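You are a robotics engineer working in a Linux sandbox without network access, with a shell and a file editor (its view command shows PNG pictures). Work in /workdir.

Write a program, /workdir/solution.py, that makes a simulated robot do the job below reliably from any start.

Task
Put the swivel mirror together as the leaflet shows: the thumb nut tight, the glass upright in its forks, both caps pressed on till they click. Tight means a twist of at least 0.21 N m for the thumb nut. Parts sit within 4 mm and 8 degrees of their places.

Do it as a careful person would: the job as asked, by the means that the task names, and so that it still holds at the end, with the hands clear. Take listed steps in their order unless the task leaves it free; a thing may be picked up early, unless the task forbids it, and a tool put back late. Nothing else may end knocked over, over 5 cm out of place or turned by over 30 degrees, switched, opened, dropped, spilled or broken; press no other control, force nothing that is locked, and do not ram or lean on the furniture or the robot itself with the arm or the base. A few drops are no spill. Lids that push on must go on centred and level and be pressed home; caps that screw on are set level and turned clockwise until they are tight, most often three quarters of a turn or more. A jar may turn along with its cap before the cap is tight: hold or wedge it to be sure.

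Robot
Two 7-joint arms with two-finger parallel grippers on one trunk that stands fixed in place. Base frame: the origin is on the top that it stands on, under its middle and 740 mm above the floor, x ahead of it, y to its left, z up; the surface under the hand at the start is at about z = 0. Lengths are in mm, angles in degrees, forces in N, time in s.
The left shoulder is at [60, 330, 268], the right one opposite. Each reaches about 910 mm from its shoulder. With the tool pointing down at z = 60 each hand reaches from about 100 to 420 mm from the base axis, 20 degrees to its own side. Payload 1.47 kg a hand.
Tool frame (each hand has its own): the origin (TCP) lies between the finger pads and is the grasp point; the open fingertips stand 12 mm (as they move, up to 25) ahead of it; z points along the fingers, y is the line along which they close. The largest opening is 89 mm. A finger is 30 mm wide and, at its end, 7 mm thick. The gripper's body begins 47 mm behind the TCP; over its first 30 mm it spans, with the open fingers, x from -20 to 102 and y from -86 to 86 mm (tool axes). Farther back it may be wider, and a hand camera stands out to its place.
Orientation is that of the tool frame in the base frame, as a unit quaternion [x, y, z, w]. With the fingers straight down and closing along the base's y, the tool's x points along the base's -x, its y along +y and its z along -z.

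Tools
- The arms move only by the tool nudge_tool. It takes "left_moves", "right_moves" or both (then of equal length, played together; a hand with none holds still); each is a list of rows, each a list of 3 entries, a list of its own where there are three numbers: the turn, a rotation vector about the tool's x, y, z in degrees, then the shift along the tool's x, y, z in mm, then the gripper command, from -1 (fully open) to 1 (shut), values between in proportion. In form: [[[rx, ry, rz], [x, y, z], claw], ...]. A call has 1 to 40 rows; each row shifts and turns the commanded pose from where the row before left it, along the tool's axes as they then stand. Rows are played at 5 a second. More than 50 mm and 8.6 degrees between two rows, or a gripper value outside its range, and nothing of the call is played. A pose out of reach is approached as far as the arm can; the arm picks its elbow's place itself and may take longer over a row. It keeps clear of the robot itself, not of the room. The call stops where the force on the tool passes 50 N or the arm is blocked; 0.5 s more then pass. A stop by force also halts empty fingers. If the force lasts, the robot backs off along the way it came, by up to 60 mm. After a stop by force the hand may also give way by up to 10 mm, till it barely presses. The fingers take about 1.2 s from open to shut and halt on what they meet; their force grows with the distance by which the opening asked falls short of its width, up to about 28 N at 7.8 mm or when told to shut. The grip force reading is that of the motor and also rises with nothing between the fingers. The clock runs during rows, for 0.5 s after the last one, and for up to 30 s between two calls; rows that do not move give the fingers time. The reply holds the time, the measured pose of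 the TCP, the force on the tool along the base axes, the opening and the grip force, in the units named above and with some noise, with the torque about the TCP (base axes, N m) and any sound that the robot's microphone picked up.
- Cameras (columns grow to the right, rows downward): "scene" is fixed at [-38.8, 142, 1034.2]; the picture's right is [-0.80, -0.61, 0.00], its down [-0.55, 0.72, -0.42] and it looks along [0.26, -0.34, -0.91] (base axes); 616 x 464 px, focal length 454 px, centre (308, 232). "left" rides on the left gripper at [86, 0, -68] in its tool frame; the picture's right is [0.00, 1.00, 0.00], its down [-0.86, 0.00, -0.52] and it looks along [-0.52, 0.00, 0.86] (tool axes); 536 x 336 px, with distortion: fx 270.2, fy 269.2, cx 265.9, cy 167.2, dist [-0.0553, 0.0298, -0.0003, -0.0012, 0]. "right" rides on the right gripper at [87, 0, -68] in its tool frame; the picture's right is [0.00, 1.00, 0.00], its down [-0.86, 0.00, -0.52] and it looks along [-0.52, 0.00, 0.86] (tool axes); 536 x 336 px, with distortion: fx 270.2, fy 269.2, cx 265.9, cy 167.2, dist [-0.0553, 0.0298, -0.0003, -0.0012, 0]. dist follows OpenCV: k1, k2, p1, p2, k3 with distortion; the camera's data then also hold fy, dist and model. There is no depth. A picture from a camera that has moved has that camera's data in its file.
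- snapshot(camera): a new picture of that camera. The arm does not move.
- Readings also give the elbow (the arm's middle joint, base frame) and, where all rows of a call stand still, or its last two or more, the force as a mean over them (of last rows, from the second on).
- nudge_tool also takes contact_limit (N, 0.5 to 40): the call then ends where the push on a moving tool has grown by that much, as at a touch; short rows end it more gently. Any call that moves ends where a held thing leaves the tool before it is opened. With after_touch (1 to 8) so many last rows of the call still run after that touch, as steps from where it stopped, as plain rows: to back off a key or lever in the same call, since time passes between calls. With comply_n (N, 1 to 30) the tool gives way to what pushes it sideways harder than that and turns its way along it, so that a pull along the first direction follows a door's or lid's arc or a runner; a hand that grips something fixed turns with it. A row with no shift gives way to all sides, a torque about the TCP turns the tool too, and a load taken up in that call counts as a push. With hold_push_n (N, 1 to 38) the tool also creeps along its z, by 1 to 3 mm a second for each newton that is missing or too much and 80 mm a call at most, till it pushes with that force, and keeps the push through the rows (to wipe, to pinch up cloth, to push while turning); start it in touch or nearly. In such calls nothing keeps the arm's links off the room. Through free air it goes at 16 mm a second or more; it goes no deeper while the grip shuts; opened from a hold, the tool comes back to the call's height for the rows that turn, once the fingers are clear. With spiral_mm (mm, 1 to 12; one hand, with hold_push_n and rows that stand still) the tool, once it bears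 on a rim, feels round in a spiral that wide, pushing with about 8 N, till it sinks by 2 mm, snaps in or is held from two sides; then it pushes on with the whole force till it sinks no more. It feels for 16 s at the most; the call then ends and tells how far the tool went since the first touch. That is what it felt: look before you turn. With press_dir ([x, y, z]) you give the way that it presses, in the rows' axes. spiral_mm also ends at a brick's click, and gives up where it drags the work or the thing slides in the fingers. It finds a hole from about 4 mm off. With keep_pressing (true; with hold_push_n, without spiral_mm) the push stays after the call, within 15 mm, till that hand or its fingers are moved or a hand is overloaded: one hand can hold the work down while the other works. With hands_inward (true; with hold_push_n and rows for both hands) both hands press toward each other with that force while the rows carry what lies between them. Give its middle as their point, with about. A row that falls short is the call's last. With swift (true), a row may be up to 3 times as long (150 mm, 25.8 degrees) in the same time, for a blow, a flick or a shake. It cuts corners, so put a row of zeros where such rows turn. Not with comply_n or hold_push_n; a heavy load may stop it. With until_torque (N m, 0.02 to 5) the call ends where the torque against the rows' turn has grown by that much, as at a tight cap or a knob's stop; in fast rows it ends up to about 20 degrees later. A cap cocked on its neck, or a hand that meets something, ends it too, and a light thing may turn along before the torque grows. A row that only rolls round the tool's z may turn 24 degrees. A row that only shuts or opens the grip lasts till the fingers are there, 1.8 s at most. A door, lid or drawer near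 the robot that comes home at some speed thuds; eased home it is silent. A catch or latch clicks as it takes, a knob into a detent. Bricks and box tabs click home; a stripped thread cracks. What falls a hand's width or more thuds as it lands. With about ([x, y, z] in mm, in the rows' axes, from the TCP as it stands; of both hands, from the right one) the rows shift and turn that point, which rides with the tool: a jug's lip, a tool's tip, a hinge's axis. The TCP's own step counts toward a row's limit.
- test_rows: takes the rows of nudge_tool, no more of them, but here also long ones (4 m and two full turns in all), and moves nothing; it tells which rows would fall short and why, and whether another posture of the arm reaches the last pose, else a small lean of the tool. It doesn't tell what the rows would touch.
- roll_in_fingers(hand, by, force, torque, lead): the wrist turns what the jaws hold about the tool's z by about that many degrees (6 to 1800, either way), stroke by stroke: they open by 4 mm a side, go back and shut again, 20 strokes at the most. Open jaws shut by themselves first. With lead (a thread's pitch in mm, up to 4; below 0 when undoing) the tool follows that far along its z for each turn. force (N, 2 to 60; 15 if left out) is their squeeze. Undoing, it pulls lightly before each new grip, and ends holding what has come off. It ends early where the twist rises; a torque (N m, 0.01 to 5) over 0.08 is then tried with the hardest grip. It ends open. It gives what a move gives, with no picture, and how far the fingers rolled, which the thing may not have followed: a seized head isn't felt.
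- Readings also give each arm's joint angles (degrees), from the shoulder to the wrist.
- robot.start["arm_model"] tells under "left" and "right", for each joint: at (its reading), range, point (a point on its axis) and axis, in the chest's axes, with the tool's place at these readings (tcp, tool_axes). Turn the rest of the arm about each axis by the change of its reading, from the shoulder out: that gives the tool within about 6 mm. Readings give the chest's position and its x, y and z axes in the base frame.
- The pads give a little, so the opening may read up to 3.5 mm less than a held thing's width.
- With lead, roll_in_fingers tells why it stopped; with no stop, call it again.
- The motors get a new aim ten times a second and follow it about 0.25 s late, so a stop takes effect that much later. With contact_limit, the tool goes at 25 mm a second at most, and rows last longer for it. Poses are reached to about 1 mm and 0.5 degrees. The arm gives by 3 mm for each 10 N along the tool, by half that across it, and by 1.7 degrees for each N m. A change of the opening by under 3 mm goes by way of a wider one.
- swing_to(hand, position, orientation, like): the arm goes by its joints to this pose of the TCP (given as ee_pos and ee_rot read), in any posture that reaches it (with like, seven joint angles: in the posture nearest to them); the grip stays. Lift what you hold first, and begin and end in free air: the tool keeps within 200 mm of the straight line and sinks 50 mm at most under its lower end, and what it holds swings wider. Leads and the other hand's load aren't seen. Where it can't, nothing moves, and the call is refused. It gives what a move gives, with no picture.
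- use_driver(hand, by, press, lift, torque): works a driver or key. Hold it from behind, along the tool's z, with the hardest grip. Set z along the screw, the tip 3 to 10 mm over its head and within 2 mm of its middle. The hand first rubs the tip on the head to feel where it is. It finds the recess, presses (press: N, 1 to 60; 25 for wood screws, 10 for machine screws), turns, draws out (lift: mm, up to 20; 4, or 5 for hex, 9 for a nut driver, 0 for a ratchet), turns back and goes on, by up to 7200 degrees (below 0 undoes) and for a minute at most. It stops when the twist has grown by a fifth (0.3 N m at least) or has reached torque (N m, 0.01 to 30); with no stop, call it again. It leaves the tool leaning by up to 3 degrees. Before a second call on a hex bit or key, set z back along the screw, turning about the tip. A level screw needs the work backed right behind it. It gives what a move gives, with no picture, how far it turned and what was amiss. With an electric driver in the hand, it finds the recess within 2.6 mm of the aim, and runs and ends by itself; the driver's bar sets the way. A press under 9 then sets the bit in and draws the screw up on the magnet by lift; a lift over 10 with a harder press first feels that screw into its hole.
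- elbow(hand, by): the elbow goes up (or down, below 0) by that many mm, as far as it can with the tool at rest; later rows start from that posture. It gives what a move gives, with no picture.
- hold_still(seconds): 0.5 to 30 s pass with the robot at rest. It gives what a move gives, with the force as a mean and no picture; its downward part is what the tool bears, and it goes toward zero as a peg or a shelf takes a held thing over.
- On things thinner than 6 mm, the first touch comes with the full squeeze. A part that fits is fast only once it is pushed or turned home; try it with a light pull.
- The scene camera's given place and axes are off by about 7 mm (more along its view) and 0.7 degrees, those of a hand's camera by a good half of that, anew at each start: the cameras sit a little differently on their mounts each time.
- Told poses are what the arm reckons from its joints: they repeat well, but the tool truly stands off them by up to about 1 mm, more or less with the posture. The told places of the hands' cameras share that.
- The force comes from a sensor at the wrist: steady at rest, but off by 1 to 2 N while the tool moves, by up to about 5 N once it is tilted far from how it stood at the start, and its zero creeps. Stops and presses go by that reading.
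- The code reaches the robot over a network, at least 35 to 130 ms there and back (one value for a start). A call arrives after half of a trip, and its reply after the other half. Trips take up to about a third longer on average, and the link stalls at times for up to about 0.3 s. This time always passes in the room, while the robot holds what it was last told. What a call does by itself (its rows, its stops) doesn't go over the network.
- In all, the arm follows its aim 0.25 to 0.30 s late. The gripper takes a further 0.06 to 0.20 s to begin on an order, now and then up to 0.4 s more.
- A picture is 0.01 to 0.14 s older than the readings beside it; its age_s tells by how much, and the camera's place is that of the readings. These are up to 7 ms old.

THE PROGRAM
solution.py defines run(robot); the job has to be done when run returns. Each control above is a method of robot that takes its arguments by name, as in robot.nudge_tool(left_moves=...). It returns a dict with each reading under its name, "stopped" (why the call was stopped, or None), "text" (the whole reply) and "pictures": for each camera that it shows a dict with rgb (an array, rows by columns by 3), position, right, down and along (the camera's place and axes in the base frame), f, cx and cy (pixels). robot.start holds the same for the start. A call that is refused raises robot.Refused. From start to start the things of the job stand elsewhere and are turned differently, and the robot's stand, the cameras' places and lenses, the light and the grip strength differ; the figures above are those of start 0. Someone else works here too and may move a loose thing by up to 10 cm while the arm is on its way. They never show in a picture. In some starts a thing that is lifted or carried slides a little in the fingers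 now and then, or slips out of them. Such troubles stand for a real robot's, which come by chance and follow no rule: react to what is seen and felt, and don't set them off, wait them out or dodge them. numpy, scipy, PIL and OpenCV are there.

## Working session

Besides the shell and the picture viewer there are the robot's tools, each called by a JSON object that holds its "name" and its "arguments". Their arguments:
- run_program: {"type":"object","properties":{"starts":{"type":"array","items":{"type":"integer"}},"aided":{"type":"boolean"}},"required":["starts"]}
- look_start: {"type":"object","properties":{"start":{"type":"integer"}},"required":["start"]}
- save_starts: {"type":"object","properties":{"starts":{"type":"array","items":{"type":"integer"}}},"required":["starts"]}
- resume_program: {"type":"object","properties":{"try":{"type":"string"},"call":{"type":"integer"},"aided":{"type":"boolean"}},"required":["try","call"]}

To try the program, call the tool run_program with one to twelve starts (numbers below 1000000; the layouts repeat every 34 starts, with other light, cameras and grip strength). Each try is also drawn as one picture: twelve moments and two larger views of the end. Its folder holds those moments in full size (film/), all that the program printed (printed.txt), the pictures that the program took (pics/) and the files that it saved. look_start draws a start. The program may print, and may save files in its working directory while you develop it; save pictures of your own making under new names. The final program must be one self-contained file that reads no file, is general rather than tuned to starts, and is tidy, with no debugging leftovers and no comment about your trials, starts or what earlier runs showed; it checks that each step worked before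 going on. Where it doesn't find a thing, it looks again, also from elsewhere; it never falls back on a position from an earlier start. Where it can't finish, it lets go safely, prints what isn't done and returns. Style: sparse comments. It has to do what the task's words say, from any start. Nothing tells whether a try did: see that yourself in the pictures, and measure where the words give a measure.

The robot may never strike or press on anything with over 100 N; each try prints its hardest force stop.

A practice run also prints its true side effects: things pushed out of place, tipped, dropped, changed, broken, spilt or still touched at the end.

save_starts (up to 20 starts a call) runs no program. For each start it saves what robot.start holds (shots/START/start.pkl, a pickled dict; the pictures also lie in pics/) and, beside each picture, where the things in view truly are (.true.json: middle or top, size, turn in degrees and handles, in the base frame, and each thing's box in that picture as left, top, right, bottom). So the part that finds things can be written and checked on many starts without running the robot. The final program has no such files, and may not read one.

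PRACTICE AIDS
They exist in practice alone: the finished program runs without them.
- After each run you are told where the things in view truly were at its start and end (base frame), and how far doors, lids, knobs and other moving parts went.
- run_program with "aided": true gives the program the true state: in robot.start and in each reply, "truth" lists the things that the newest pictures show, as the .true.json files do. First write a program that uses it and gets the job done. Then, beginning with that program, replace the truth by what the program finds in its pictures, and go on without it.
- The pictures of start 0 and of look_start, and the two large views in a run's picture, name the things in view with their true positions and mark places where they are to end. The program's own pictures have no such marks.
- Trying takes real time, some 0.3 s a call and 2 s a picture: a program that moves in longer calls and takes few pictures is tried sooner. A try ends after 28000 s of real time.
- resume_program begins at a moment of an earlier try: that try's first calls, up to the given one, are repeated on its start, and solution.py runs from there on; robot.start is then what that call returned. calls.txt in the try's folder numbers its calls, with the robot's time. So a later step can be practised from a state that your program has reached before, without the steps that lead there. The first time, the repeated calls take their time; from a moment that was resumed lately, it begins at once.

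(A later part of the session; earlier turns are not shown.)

View /workdir/view/sc0.png

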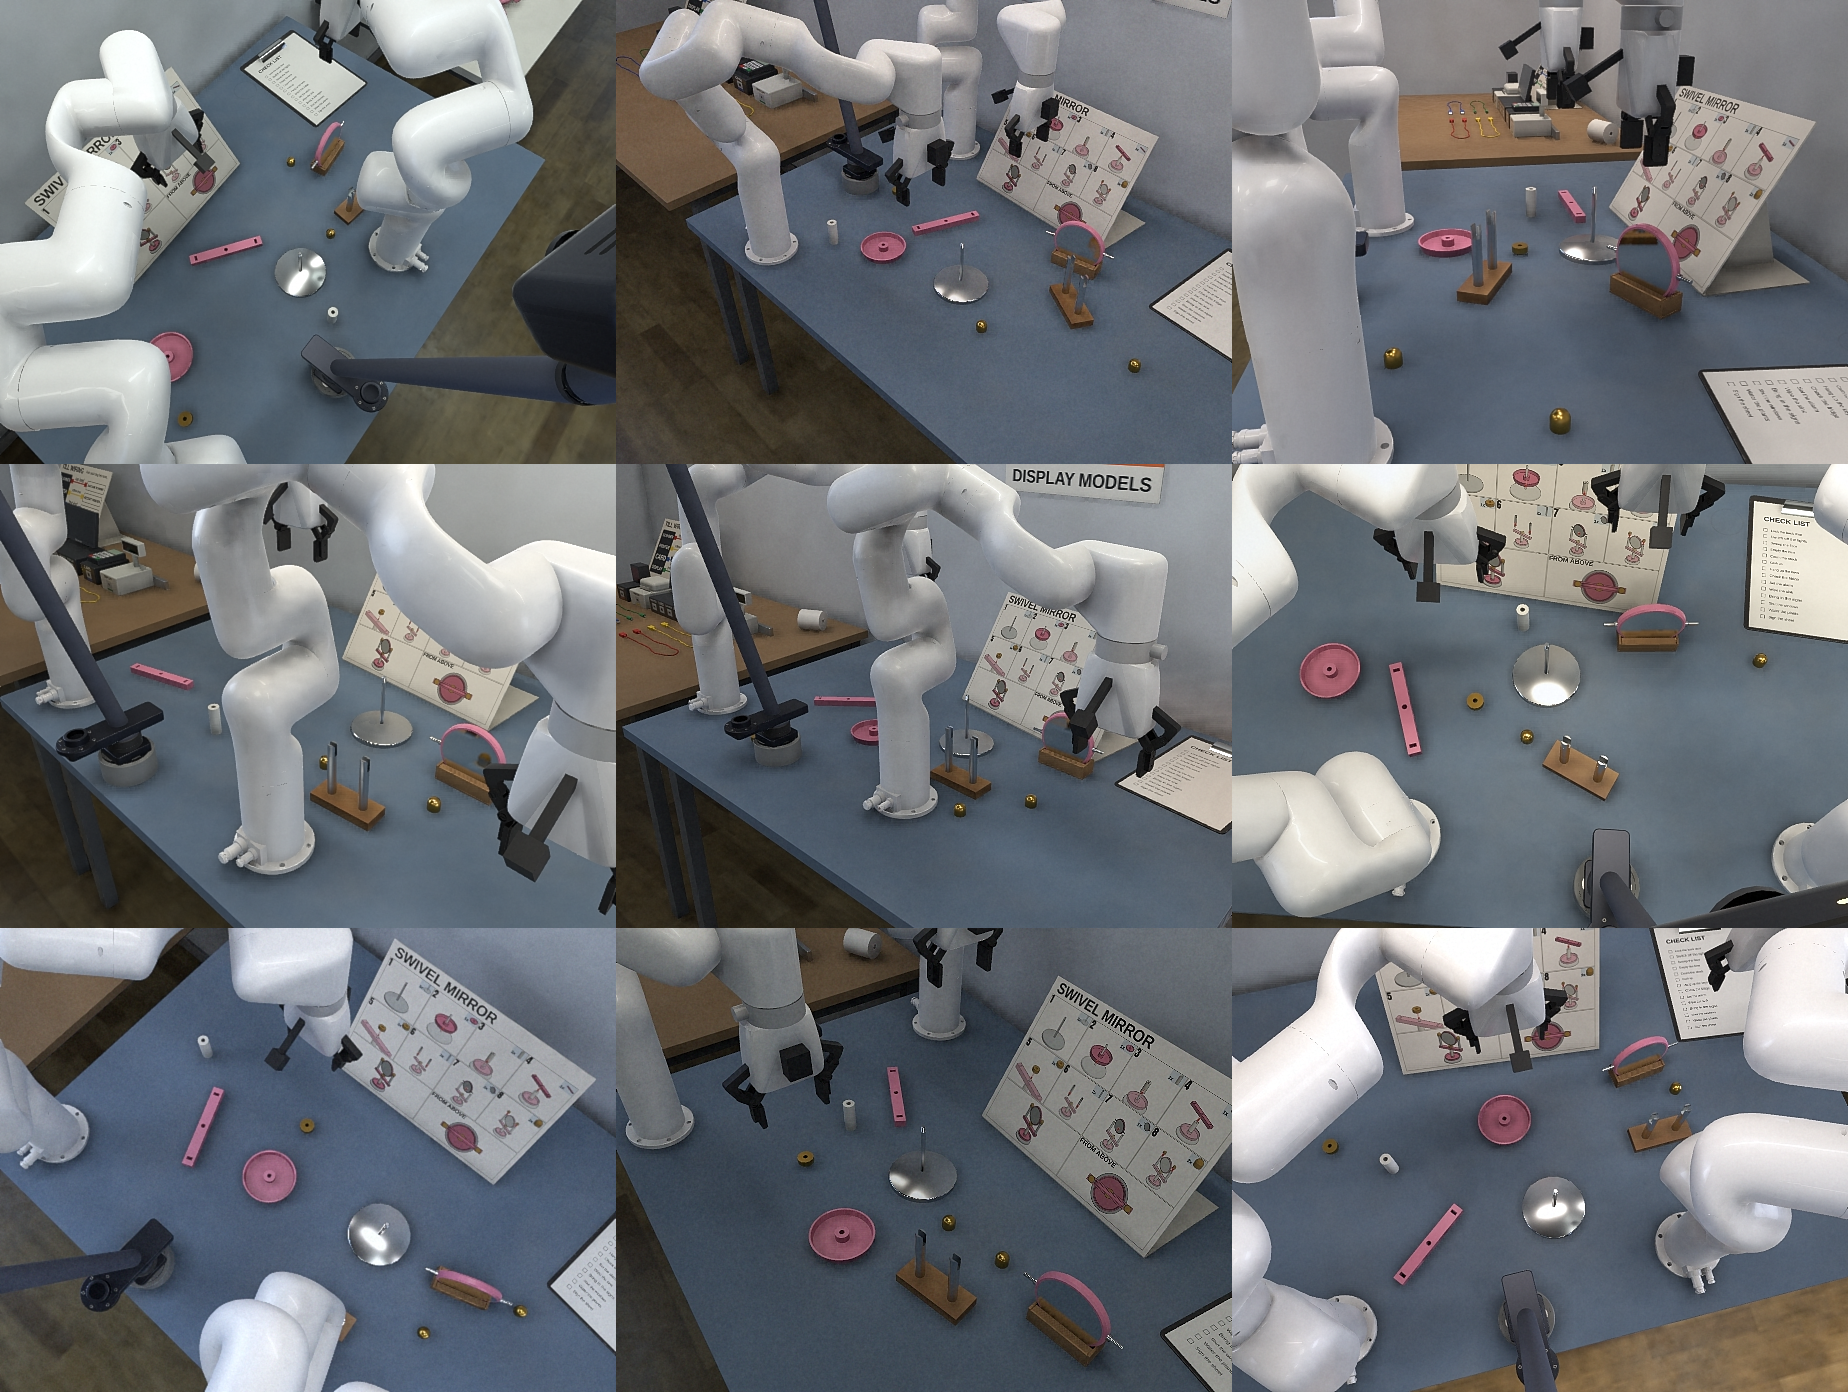

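View /workdir/view/sc1.png

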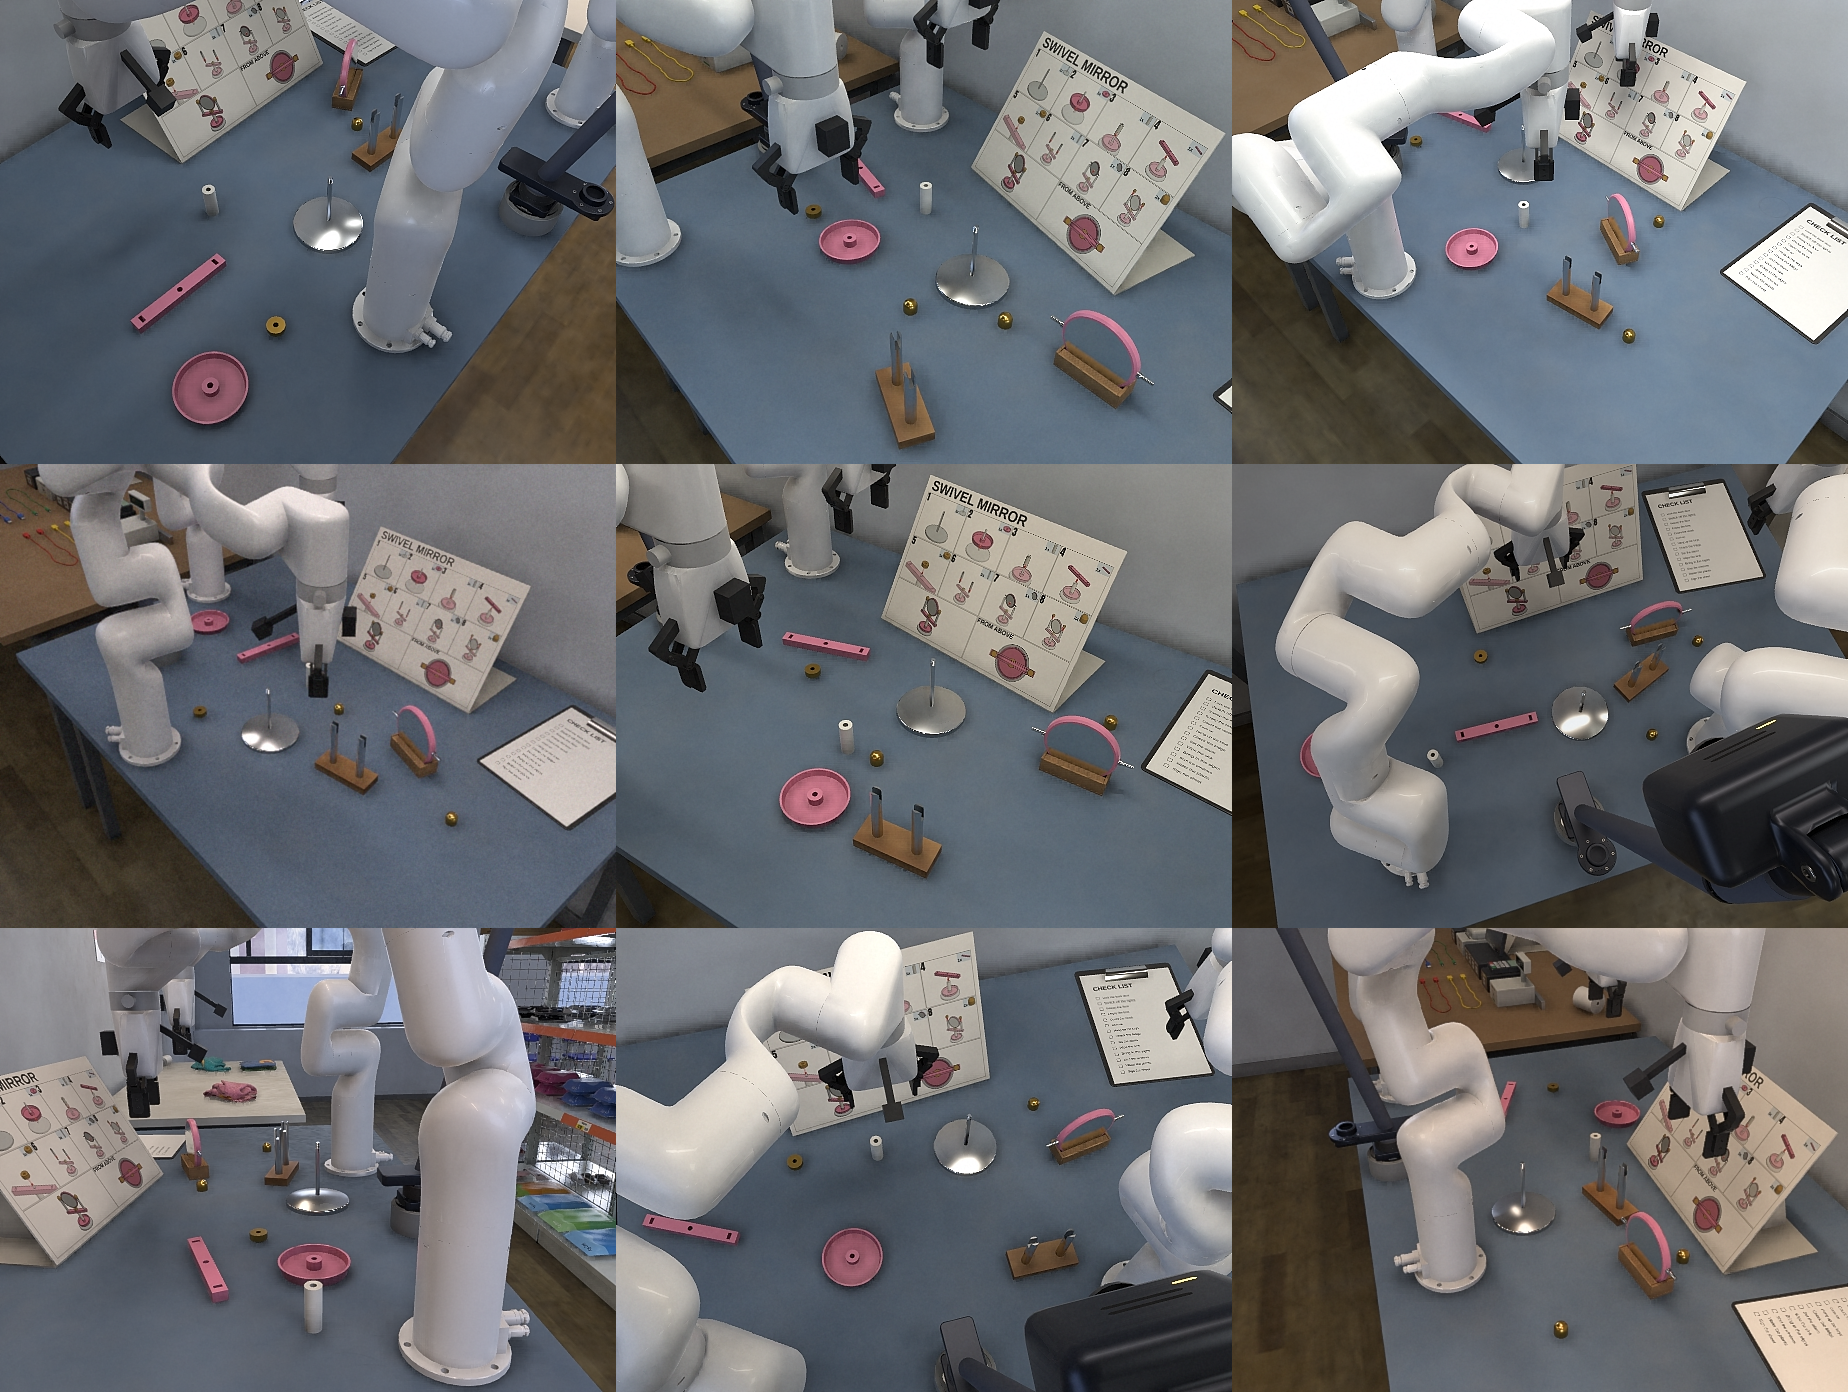

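View /workdir/view/sc2.png

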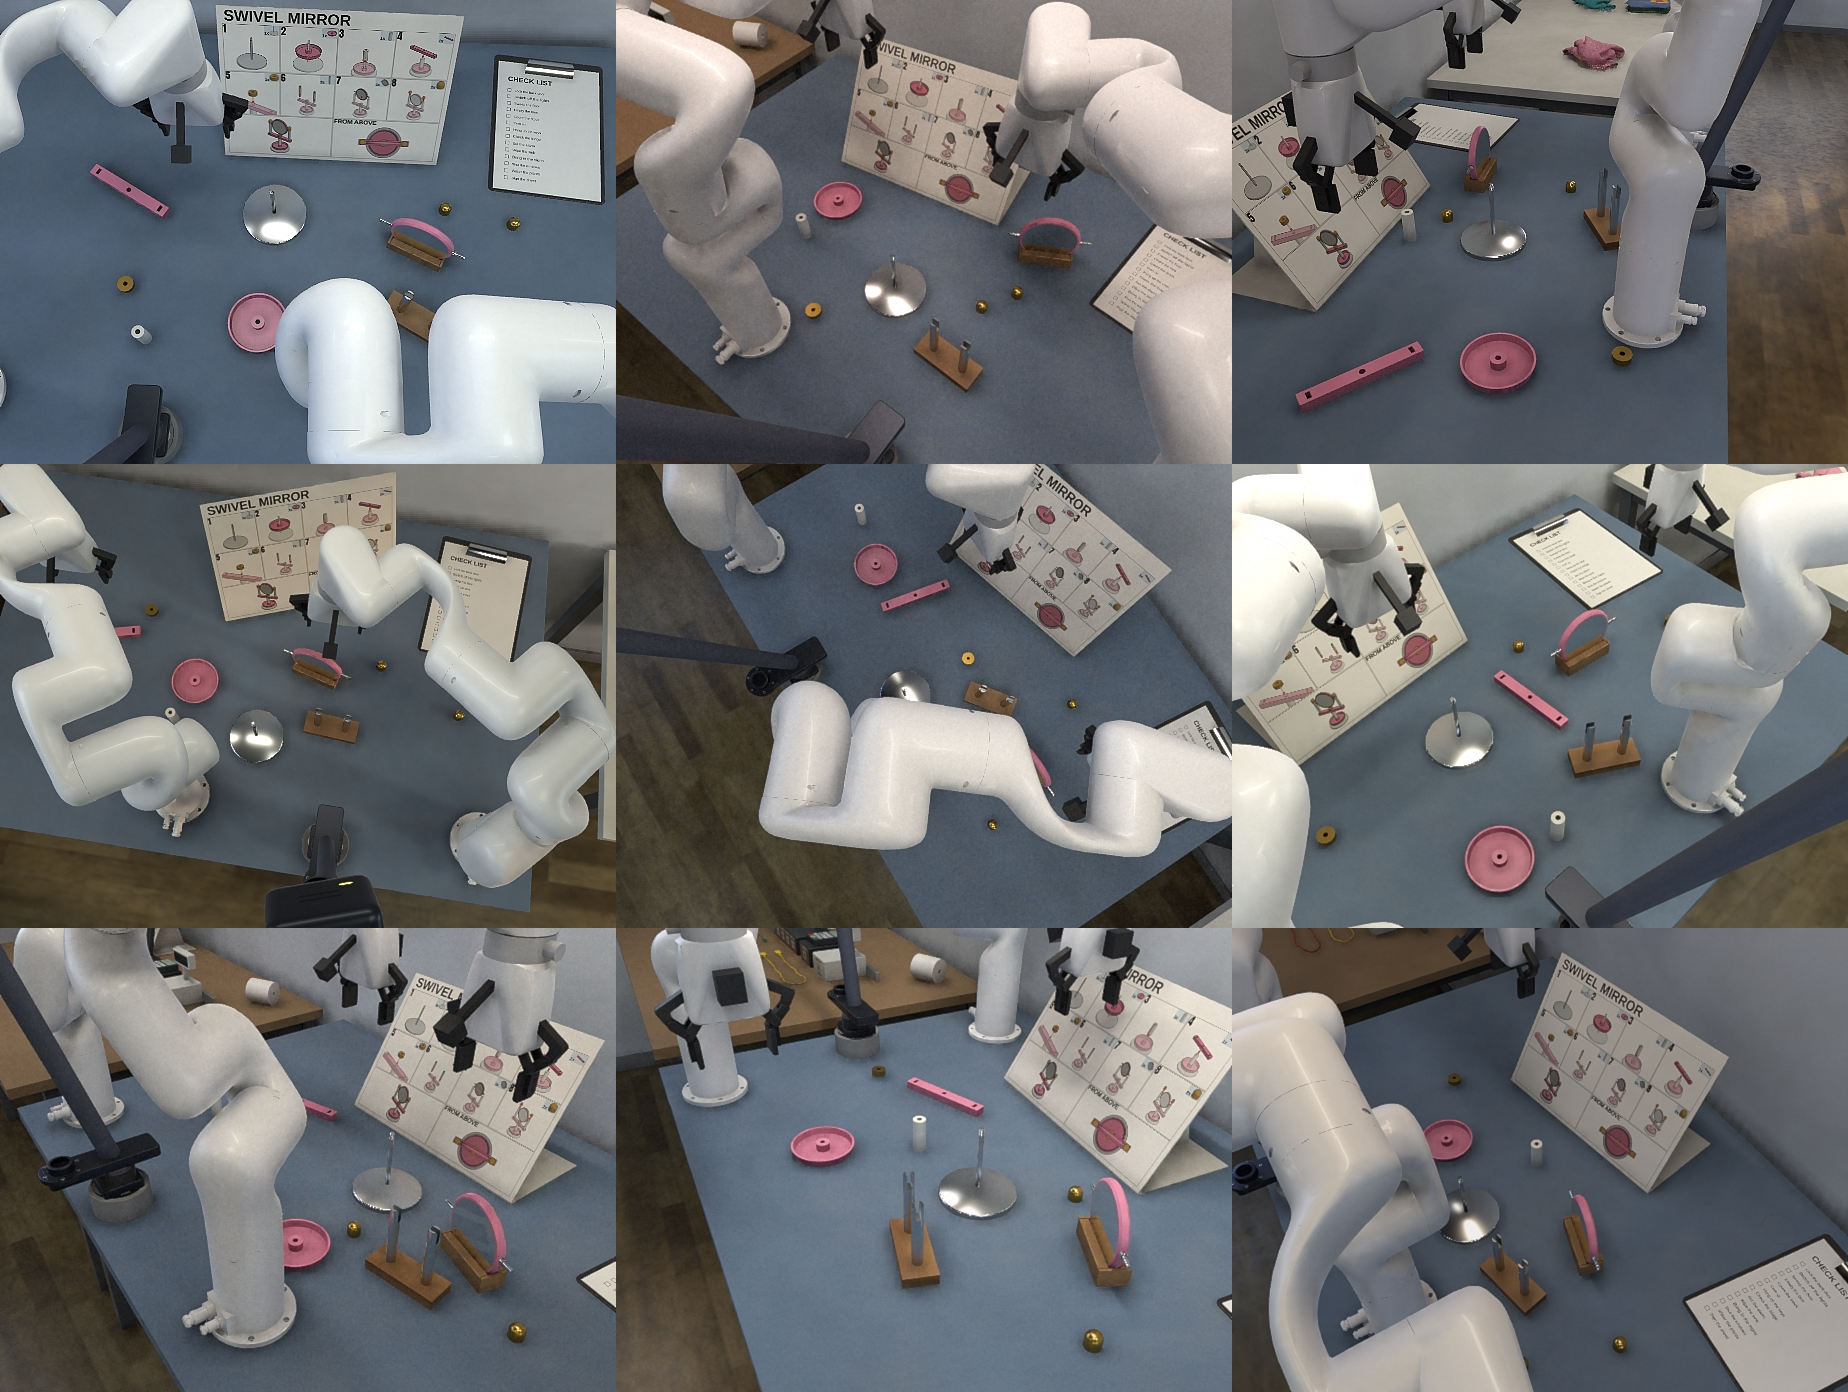

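View /workdir/view/sc3.png

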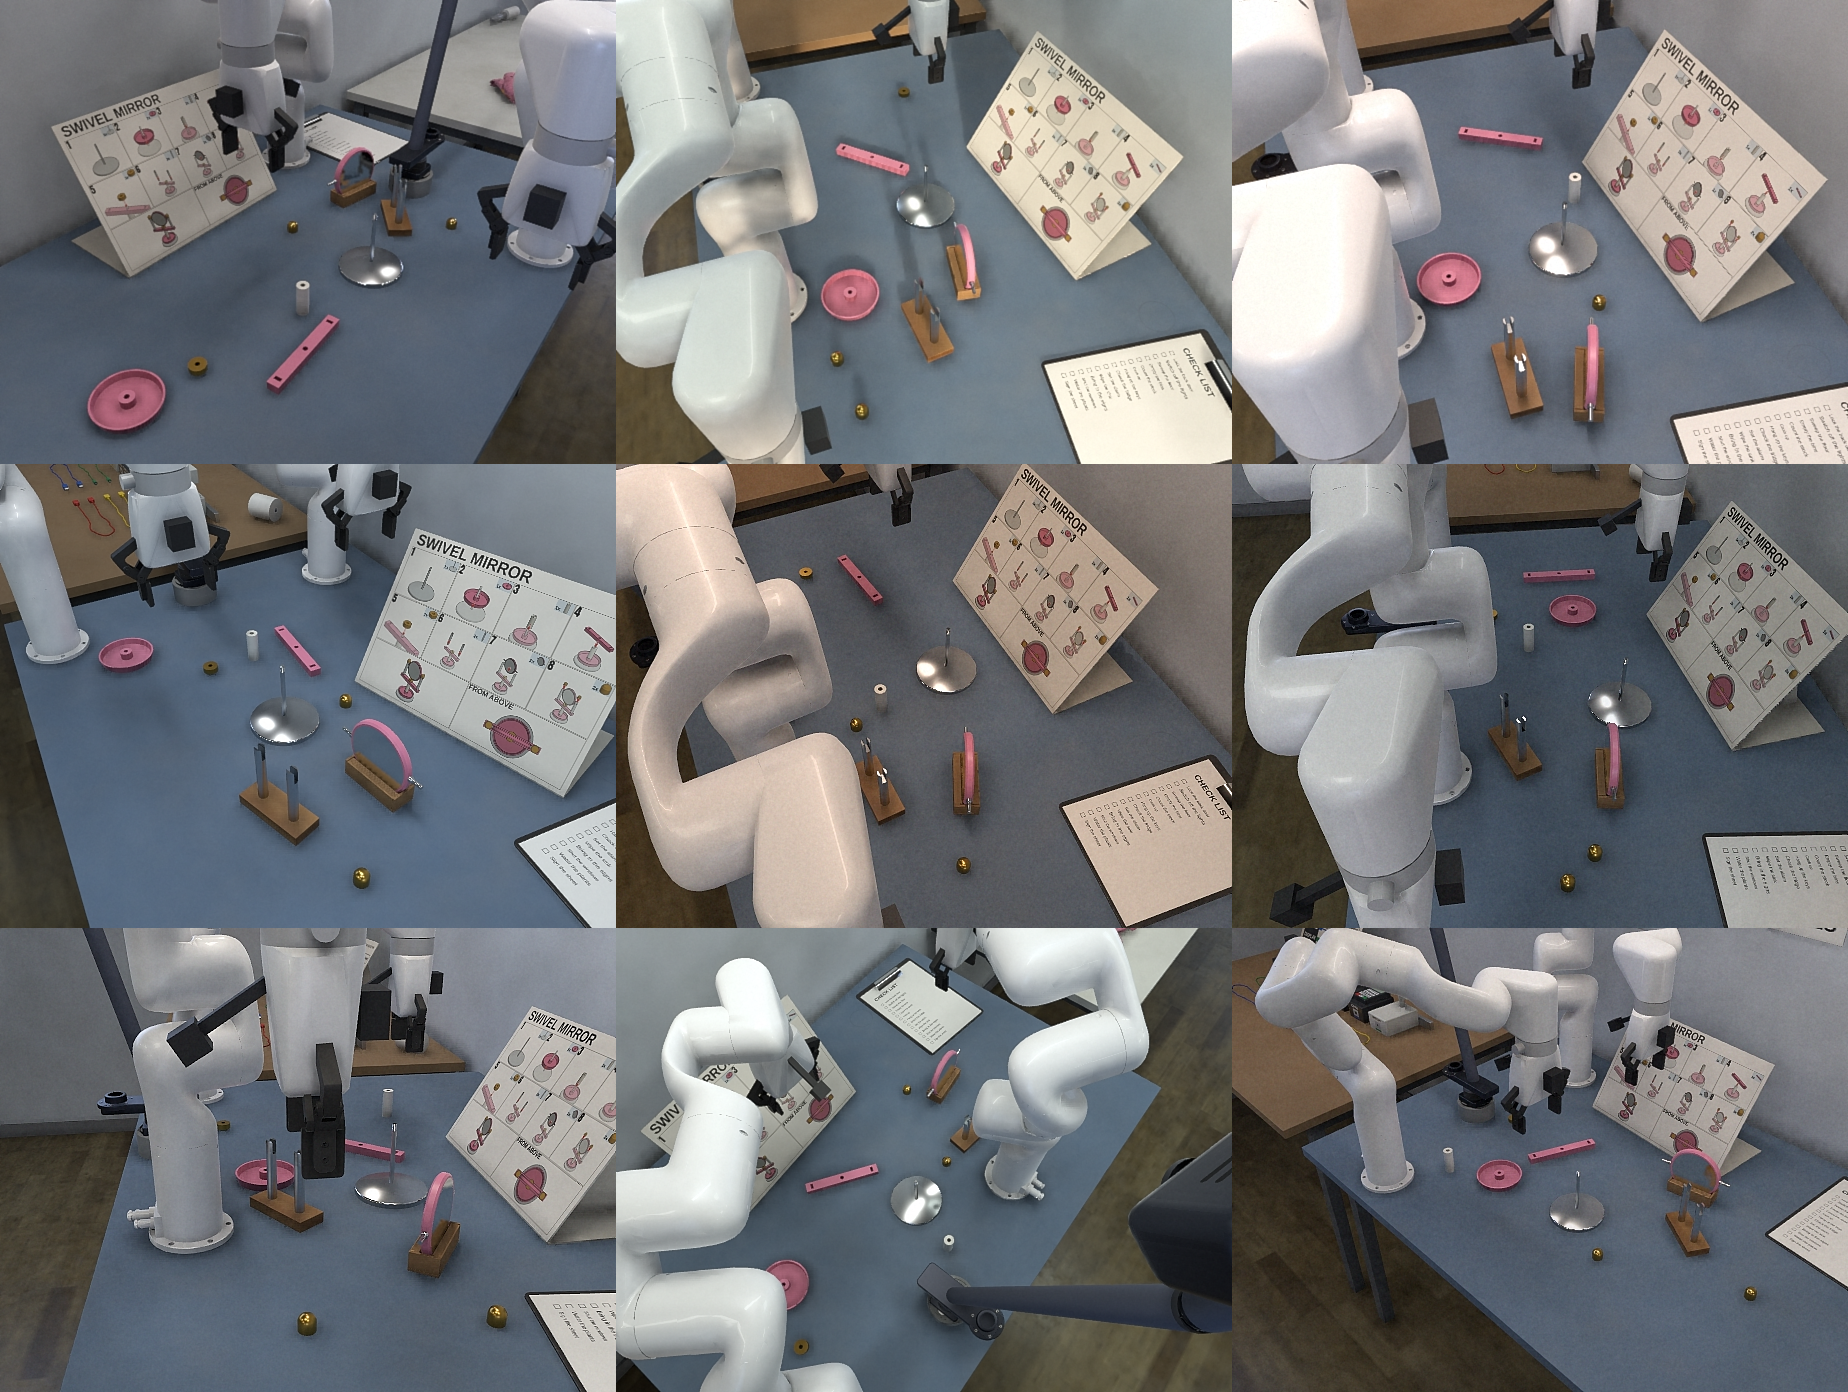

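```bash
cd /workdir; cat > dev/lay.py <<'E'
import json,pickle,numpy as np,cv2
ims=[]
for s in range(34):
    T={}
    for c in ['scene','left','right']:
        for t in json.load(open(f'shots/{s}/pics/000_{c}.true.json'))['things']:
            T[(t['name'],tuple(t['centre']))]=t
    d=pickle.load(open(f'shots/{s}/start.pkl','rb'))
    am=d['arm_model']
    sh={h:am[h]['point'][0] for h in am}
    print(s,sh,sorted(set(k[0] for k in T)-{'cross bar','fork post','leaflet','mirror foot','mirror holder','post cap','post holder','round mirror','stem sleeve','thumb nut','trinket dish'}))
    im=np.full((300,380,3),255,np.uint8)
    P=lambda x,y:(int(190-y/4.5),int(260-x/4.5))
    for h in sh: cv2.circle(im,P(*sh[h][:2]),14,(0,0,0),1); cv2.circle(im,P(*sh[h][:2]),int(700/4.5),(220,220,220),1)
    cv2.circle(im,P(0,0),10,(0,0,0),1)
    col={'cross bar':(200,0,200),'fork post':(0,0,0),'leaflet':(150,150,150),'mirror foot':(255,0,0),'post cap':(0,160,200),'round mirror':(200,0,200),'stem sleeve':(0,160,0),'thumb nut':(0,0,255),'trinket dish':(200,0,200)}
    for k,t in T.items():
        a=np.radians(t['yaw']);R=np.array([[np.cos(a),-np.sin(a)],[np.sin(a),np.cos(a)]])
        c=col.get(k[0],(60,100,150))
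        if t['size'][0]==t['size'][1]: cv2.circle(im,P(*t['centre'][:2]),int(t['size'][0]/9+.5),c,-1 if t['size'][0]<40 else 1)
        else:
            pts=[P(*(R@(np.array(q)*t['size'][:2]/2)+t['centre'][:2])) for q in [(1,1),(1,-1),(-1,-1),(-1,1)]]
            cv2.polylines(im,[np.array(pts)],True,c,1)
    cv2.putText(im,str(s),(5,20),0,.6,(0,0,0),1); cv2.rectangle(im,(0,0),(379,299),(0,0,0),1)
    ims.append(im)
ims.append(ims[0]*0)
cv2.imwrite('view/lay.png',np.vstack([np.hstack(ims[i:i+5]) for i in range(0,35,5)]))
E
python3 dev/lay.py
```

```text
0 {'left': [60.0, 330.0, 0.0], 'right': [60.0, -330.0, 0.0]} ['clipboard']
1 {'left': [60.0, 330.0, 0.0], 'right': [60.0, -330.0, 0.0]} []
2 {'left': [60.0, 330.0, 0.0], 'right': [60.0, -330.0, 0.0]} ['clipboard']
3 {'left': [60.0, 330.0, 0.0], 'right': [60.0, -330.0, 0.0]} []
4 {'left': [60.0, 330.0, 0.0], 'right': [60.0, -330.0, 0.0]} []
5 {'left': [60.0, 330.0, 0.0], 'right': [60.0, -330.0, 0.0]} []
6 {'left': [60.0, 330.0, 0.0], 'right': [60.0, -330.0, 0.0]} []
7 {'left': [60.0, 330.0, 0.0], 'right': [60.0, -330.0, 0.0]} []
8 {'left': [60.0, 330.0, 0.0], 'right': [60.0, -330.0, 0.0]} ['clipboard']
9 {'left': [60.0, 330.0, 0.0], 'right': [60.0, -330.0, 0.0]} ['clipboard']
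10 {'left': [60.0, 330.0, 0.0], 'right': [60.0, -330.0, 0.0]} []
11 {'left': [60.0, 330.0, 0.0], 'right': [60.0, -330.0, 0.0]} []
12 {'left': [60.0, 330.0, 0.0], 'right': [60.0, -330.0, 0.0]} []
13 {'left': [60.0, 330.0, 0.0], 'right': [60.0, -330.0, 0.0]} []
14 {'left': [60.0, 330.0, 0.0], 'right': [60.0, -330.0, 0.0]} ['clipboard']
15 {'left': [60.0, 330.0, 0.0], 'right': [60.0, -330.0, 0.0]} ['clipboard']
16 {'left': [60.0, 330.0, 0.0], 'right': [60.0, -330.0, 0.0]} ['clipboard']
17 {'left': [60.0, 330.0, 0.0], 'right': [60.0, -330.0, 0.0]} []
18 {'left': [60.0, 330.0, 0.0], 'right': [60.0, -330.0, 0.0]} []
19 {'left': [60.0, 330.0, 0.0], 'right': [60.0, -330.0, 0.0]} ['clipboard']
20 {'left': [60.0, 330.0, 0.0], 'right': [60.0, -330.0, 0.0]} ['clipboard']
21 {'left': [60.0, 330.0, 0.0], 'right': [60.0, -330.0, 0.0]} []
22 {'left': [60.0, 330.0, 0.0], 'right': [60.0, -330.0, 0.0]} []
23 {'left': [60.0, 330.0, 0.0], 'right': [60.0, -330.0, 0.0]} ['clipboard']
24 {'left': [60.0, 330.0, 0.0], 'right': [60.0, -330.0, 0.0]} []
25 {'left': [60.0, 330.0, 0.0], 'right': [60.0, -330.0, 0.0]} []
26 {'left': [60.0, 330.0, 0.0], 'right': [60.0, -330.0, 0.0]} []
27 {'left': [60.0, 330.0, 0.0], 'right': [60.0, -330.0, 0.0]} []
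28 {'left': [60.0, 330.0, 0.0], 'right': [60.0, -330.0, 0.0]} []
29 {'left': [60.0, 330.0, 0.0], 'right': [60.0, -330.0, 0.0]} []
30 {'left': [60.0, 330.0, 0.0], 'right': [60.0, -330.0, 0.0]} []
31 {'left': [60.0, 330.0, 0.0], 'right': [60.0, -330.0, 0.0]} []
32 {'left': [60.0, 330.0, 0.0], 'right': [60.0, -330.0, 0.0]} []
33 {'left': [60.0, 330.0, 0.0], 'right': [60.0, -330.0, 0.0]} []
```

View /workdir/view/lay.png

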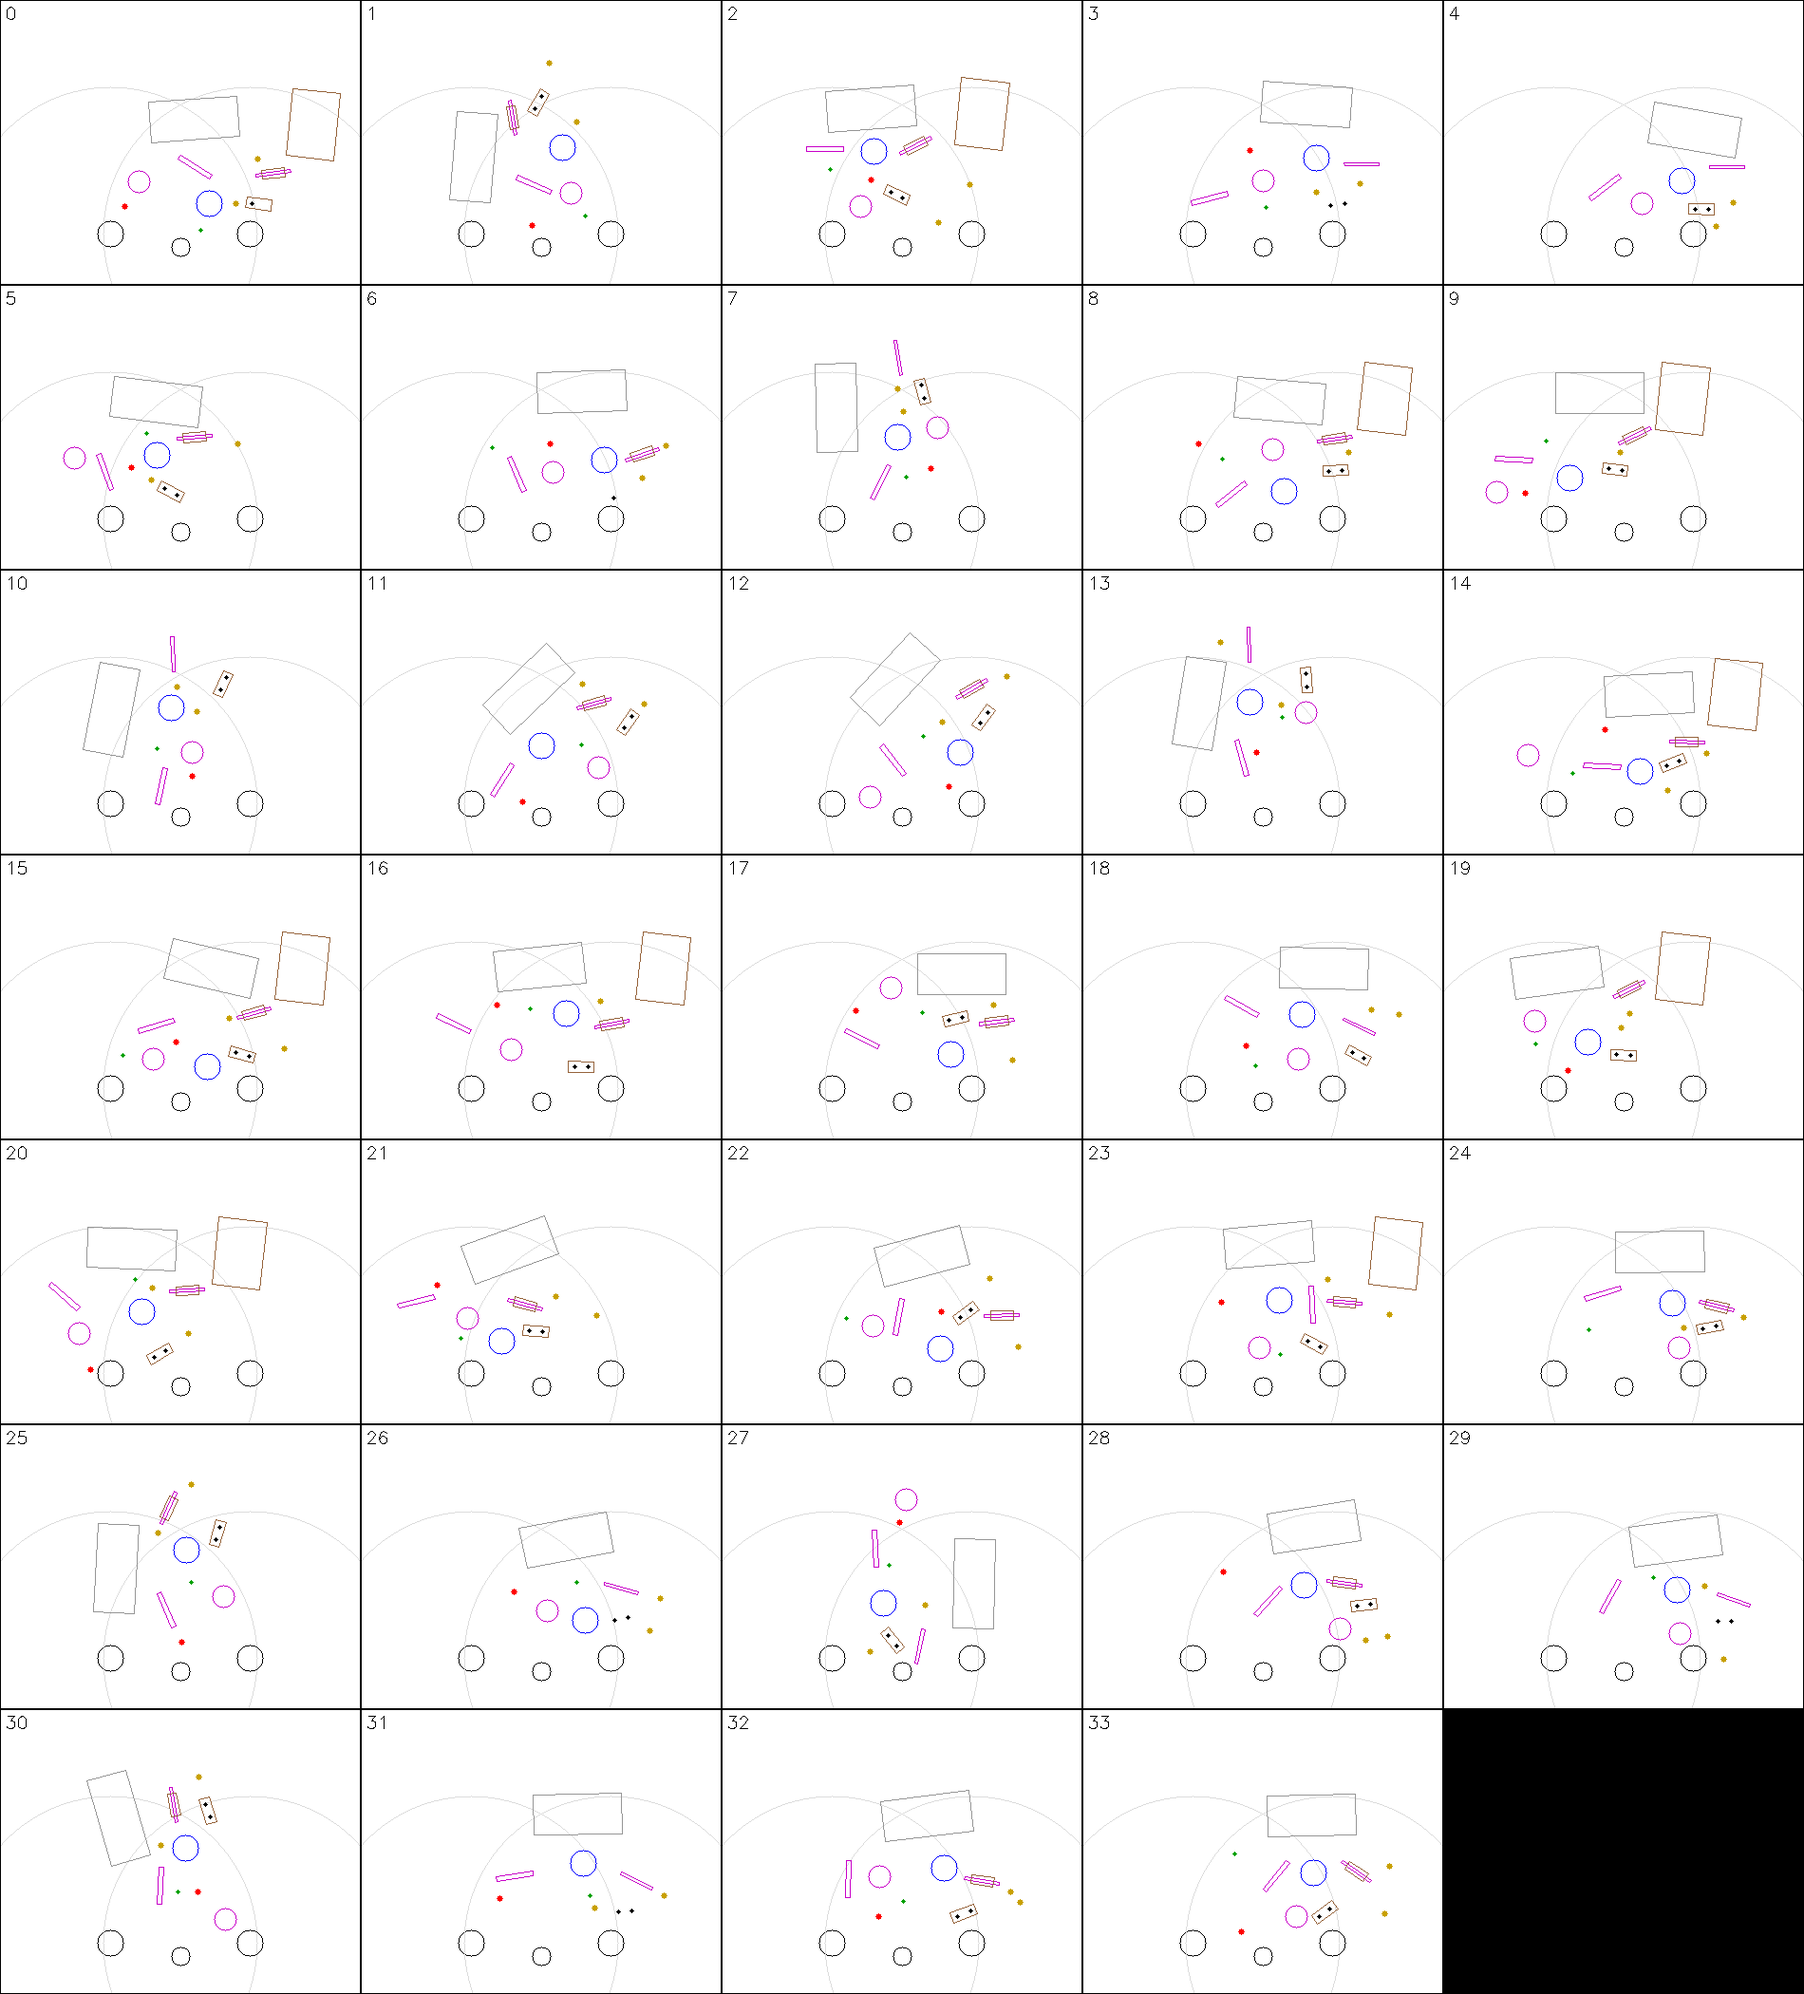

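```bash
cd /workdir; grep -A13 "== 16 " dev/starts.txt; grep -A13 "== 23 " dev/starts.txt; cat > dev/base0.py <<'E'
import time, pickle, math
import numpy as np
from scipy.spatial.transform import Rotation as Rot
DOWN=np.diag([-1.,1,-1])
def rz(a): return Rot.from_euler('z',a,degrees=True).as_matrix()
def ry(a): return Rot.from_euler('y',a,degrees=True).as_matrix()
def ori(yaw,tilt=0): return rz(yaw)@ry(-tilt)@DOWN
class B:
    def __init__(s,robot):
        s.r=robot; s.last=robot.start; s.claw={'left':-1,'right':-1}; s.n=0; s.log=[]
    def pose(s,h):
        return np.array(s.last[h+'_ee_pos'],float),Rot.from_quat(s.last[h+'_ee_rot']).as_matrix()
    def rows(s,h,way,step=45,turn=8):
        p,R=s.pose(h); rows=[]
        for q,Q in way:
            q=np.array(q,float); Q=R if Q is None else Q
            rv=Rot.from_matrix(R.T@Q).as_rotvec(degrees=True)
            n=max(1,math.ceil(max(np.linalg.norm(q-p)/step,np.linalg.norm(rv)/turn)))
            d=(q-p)/n
            for i in range(n):
                rows.append([(rv/n).tolist(),(R.T@d).tolist(),s.claw[h]])
                R=R@Rot.from_rotvec(rv/n,degrees=True).as_matrix()
            p=q
        return rows
    def call(s,name,**kw):
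        t=time.time(); o=getattr(s.r,name)(**kw)
        if 'left_ee_pos' in o: s.last=o
        s.dt=time.time()-t
        return o
    def extra(s,o):
        return [l for l in o['text'].split('\n') if not l.startswith(('left_','right_','chest','time'))]
    def go(s,h,*way,step=45,turn=8,**kw):
        rows=s.rows(h,way,step,turn)
        for i in range(0,len(rows),40):
            o=s.call('nudge_tool',**{h+'_moves':rows[i:i+40]},**kw)
            if o['stopped']: break
        s.show(h,o,'go err %s'%np.round(s.pose(h)[0]-way[-1][0],1))
        return o
    def show(s,h,o,tag=''):
        print(tag,'t',o['time'],'p',o[h+'_ee_pos'],'F',o[h+'_force'],'T',o[h+'_wrist_torque'],'op',o[h+'_opening'],o[h+'_finger_force'],'stop',o['stopped'],s.extra(o),'%.1fs'%s.dt)
    def nud(s,h,rows,**kw):
        o=s.call('nudge_tool',**{h+'_moves':[[list(map(float,a)),list(map(float,b)),s.claw[h]] for a,b in rows]},**kw); s.show(h,o,'nud'); return o
    def grip(s,h,w):
        s.claw[h]=float(1-2*w/89)
        return s.nud(h,[([0,0,0],[0,0,0])])
    def snap(s,c,tag=''):
        o=s.call('snapshot',camera=c); s.n+=1
        s.log.append(dict(tag=tag,cam=c,pic=o['pictures'][c],read={k:v for k,v in s.last.items() if k!='pictures'},truth=o.get('truth')))
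        print('snap',s.n,tag,'%.1fs'%s.dt)
        return o
    def save(s):
        pickle.dump(s.log,open('log.pkl','wb'))
    def view(s,h,target,yaw,tilt,dist):
        R=ori(yaw,tilt); cam=np.array(target)-R@np.array([-.62,0,.785])*dist
        return cam-R@np.array([86,0,-68]),R
E
cat dev/base0.py > solution.py; cat >> solution.py <<'E'
def run(robot):
    b=B(robot)
    T={}
    for t in robot.start['truth']: T.setdefault(t['name'],[]).append(t)
    print(robot.start['truth'][:2]); print([a for a in dir(robot) if not a.startswith('_')])
    h='left'
    o=b.go(h,([350,0,330],ori(0)))
    print(o['text']); print(o.keys(), o['pictures'].keys())
    L=T['leaflet'][0]; c=np.array(L['centre']); yaw=L['yaw']+90
    side=rz(yaw)@[0,1,0]; up=rz(yaw)@[.57,0,.82]
    b.go(h,b.view(h,c,yaw,25,330)); o=b.snap(h,'leaf'); print(o['text'],o.keys())
    for u,v in [(105,60),(-105,60),(-105,-30),(105,-30),(-105,-110),(105,-110)]:
        b.go(h,b.view(h,c+side*u+up*(v-12),yaw,12,175)); b.snap(h,'leaf')
    o=b.call('test_rows',left_moves=[[[0,0,0],[-600,0,0],-1]]); print(o)
    b.save()
E
```

```text
== 16 [389.8, 39.6, 300.3] [416.2, -506.8, 268.1] [-140.8  112.4 1106.7] [ 0.4434 -0.1102 -0.8895] [0.0, 0.1, 268.2]
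    clipboard [630, -580, 9] [228, 320, 18] -96 0 
    cross bar [367, 415, 8] [176, 22, 16] -115 0 
    fork post [163, -222, 61] [16, 16, 115] -91 0 
    fork post [163, -158, 61] [16, 16, 115] -91 0 
    leaflet [636, 7, 133] [420, 193, 265] -84 0 
    mirror foot [416, -118, 62] [124, 124, 124] -160 0 
    mirror holder [367, -335, 15] [108, 44, 30] -80 0 
    post cap [477, -279, 11] [23, 23, 22] -133 0 
    post holder [163, -190, 9] [120, 50, 18] -91 0 
    round mirror [367, -335, 64] [166, 14, 120] -80 1 
    stem sleeve [440, 53, 30] [22, 22, 60] -31 0 
    thumb nut [459, 211, 8] [30, 30, 15] 76 0 
    trinket dish [245, 140, 9] [108, 108, 18] 34 0 
== 23 [462.7, -12.8, 287.9] [362.5, -546.3, 240.0] [-143.7  238.2  899.1] [ 0.4538 -0.4279 -0.7816] [0.1, 0.2, 268.0]
    clipboard [630, -630, 9] [228, 320, 18] -96 0 
    cross bar [387, -234, 8] [176, 22, 16] -176 0 
    fork post [185, -270, 61] [16, 16, 115] -119 0 
    fork post [216, -214, 61] [16, 16, 115] -119 0 
    leaflet [669, -29, 133] [420, 193, 265] -85 0 
    mirror foot [407, -80, 62] [124, 124, 124] -173 0 
    mirror holder [399, -389, 15] [108, 44, 30] -95 0 
    post cap [342, -599, 11] [23, 23, 22] -24 0 
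    post cap [506, -310, 11] [23, 23, 22] 129 0 
    post holder [200, -242, 9] [120, 50, 18] -119 0 
    round mirror [399, -389, 64] [166, 14, 120] -95 1 
    stem sleeve [153, -81, 30] [22, 22, 60] 98 0 
    thumb nut [400, 196, 8] [30, 30, 15] 155 0 
```

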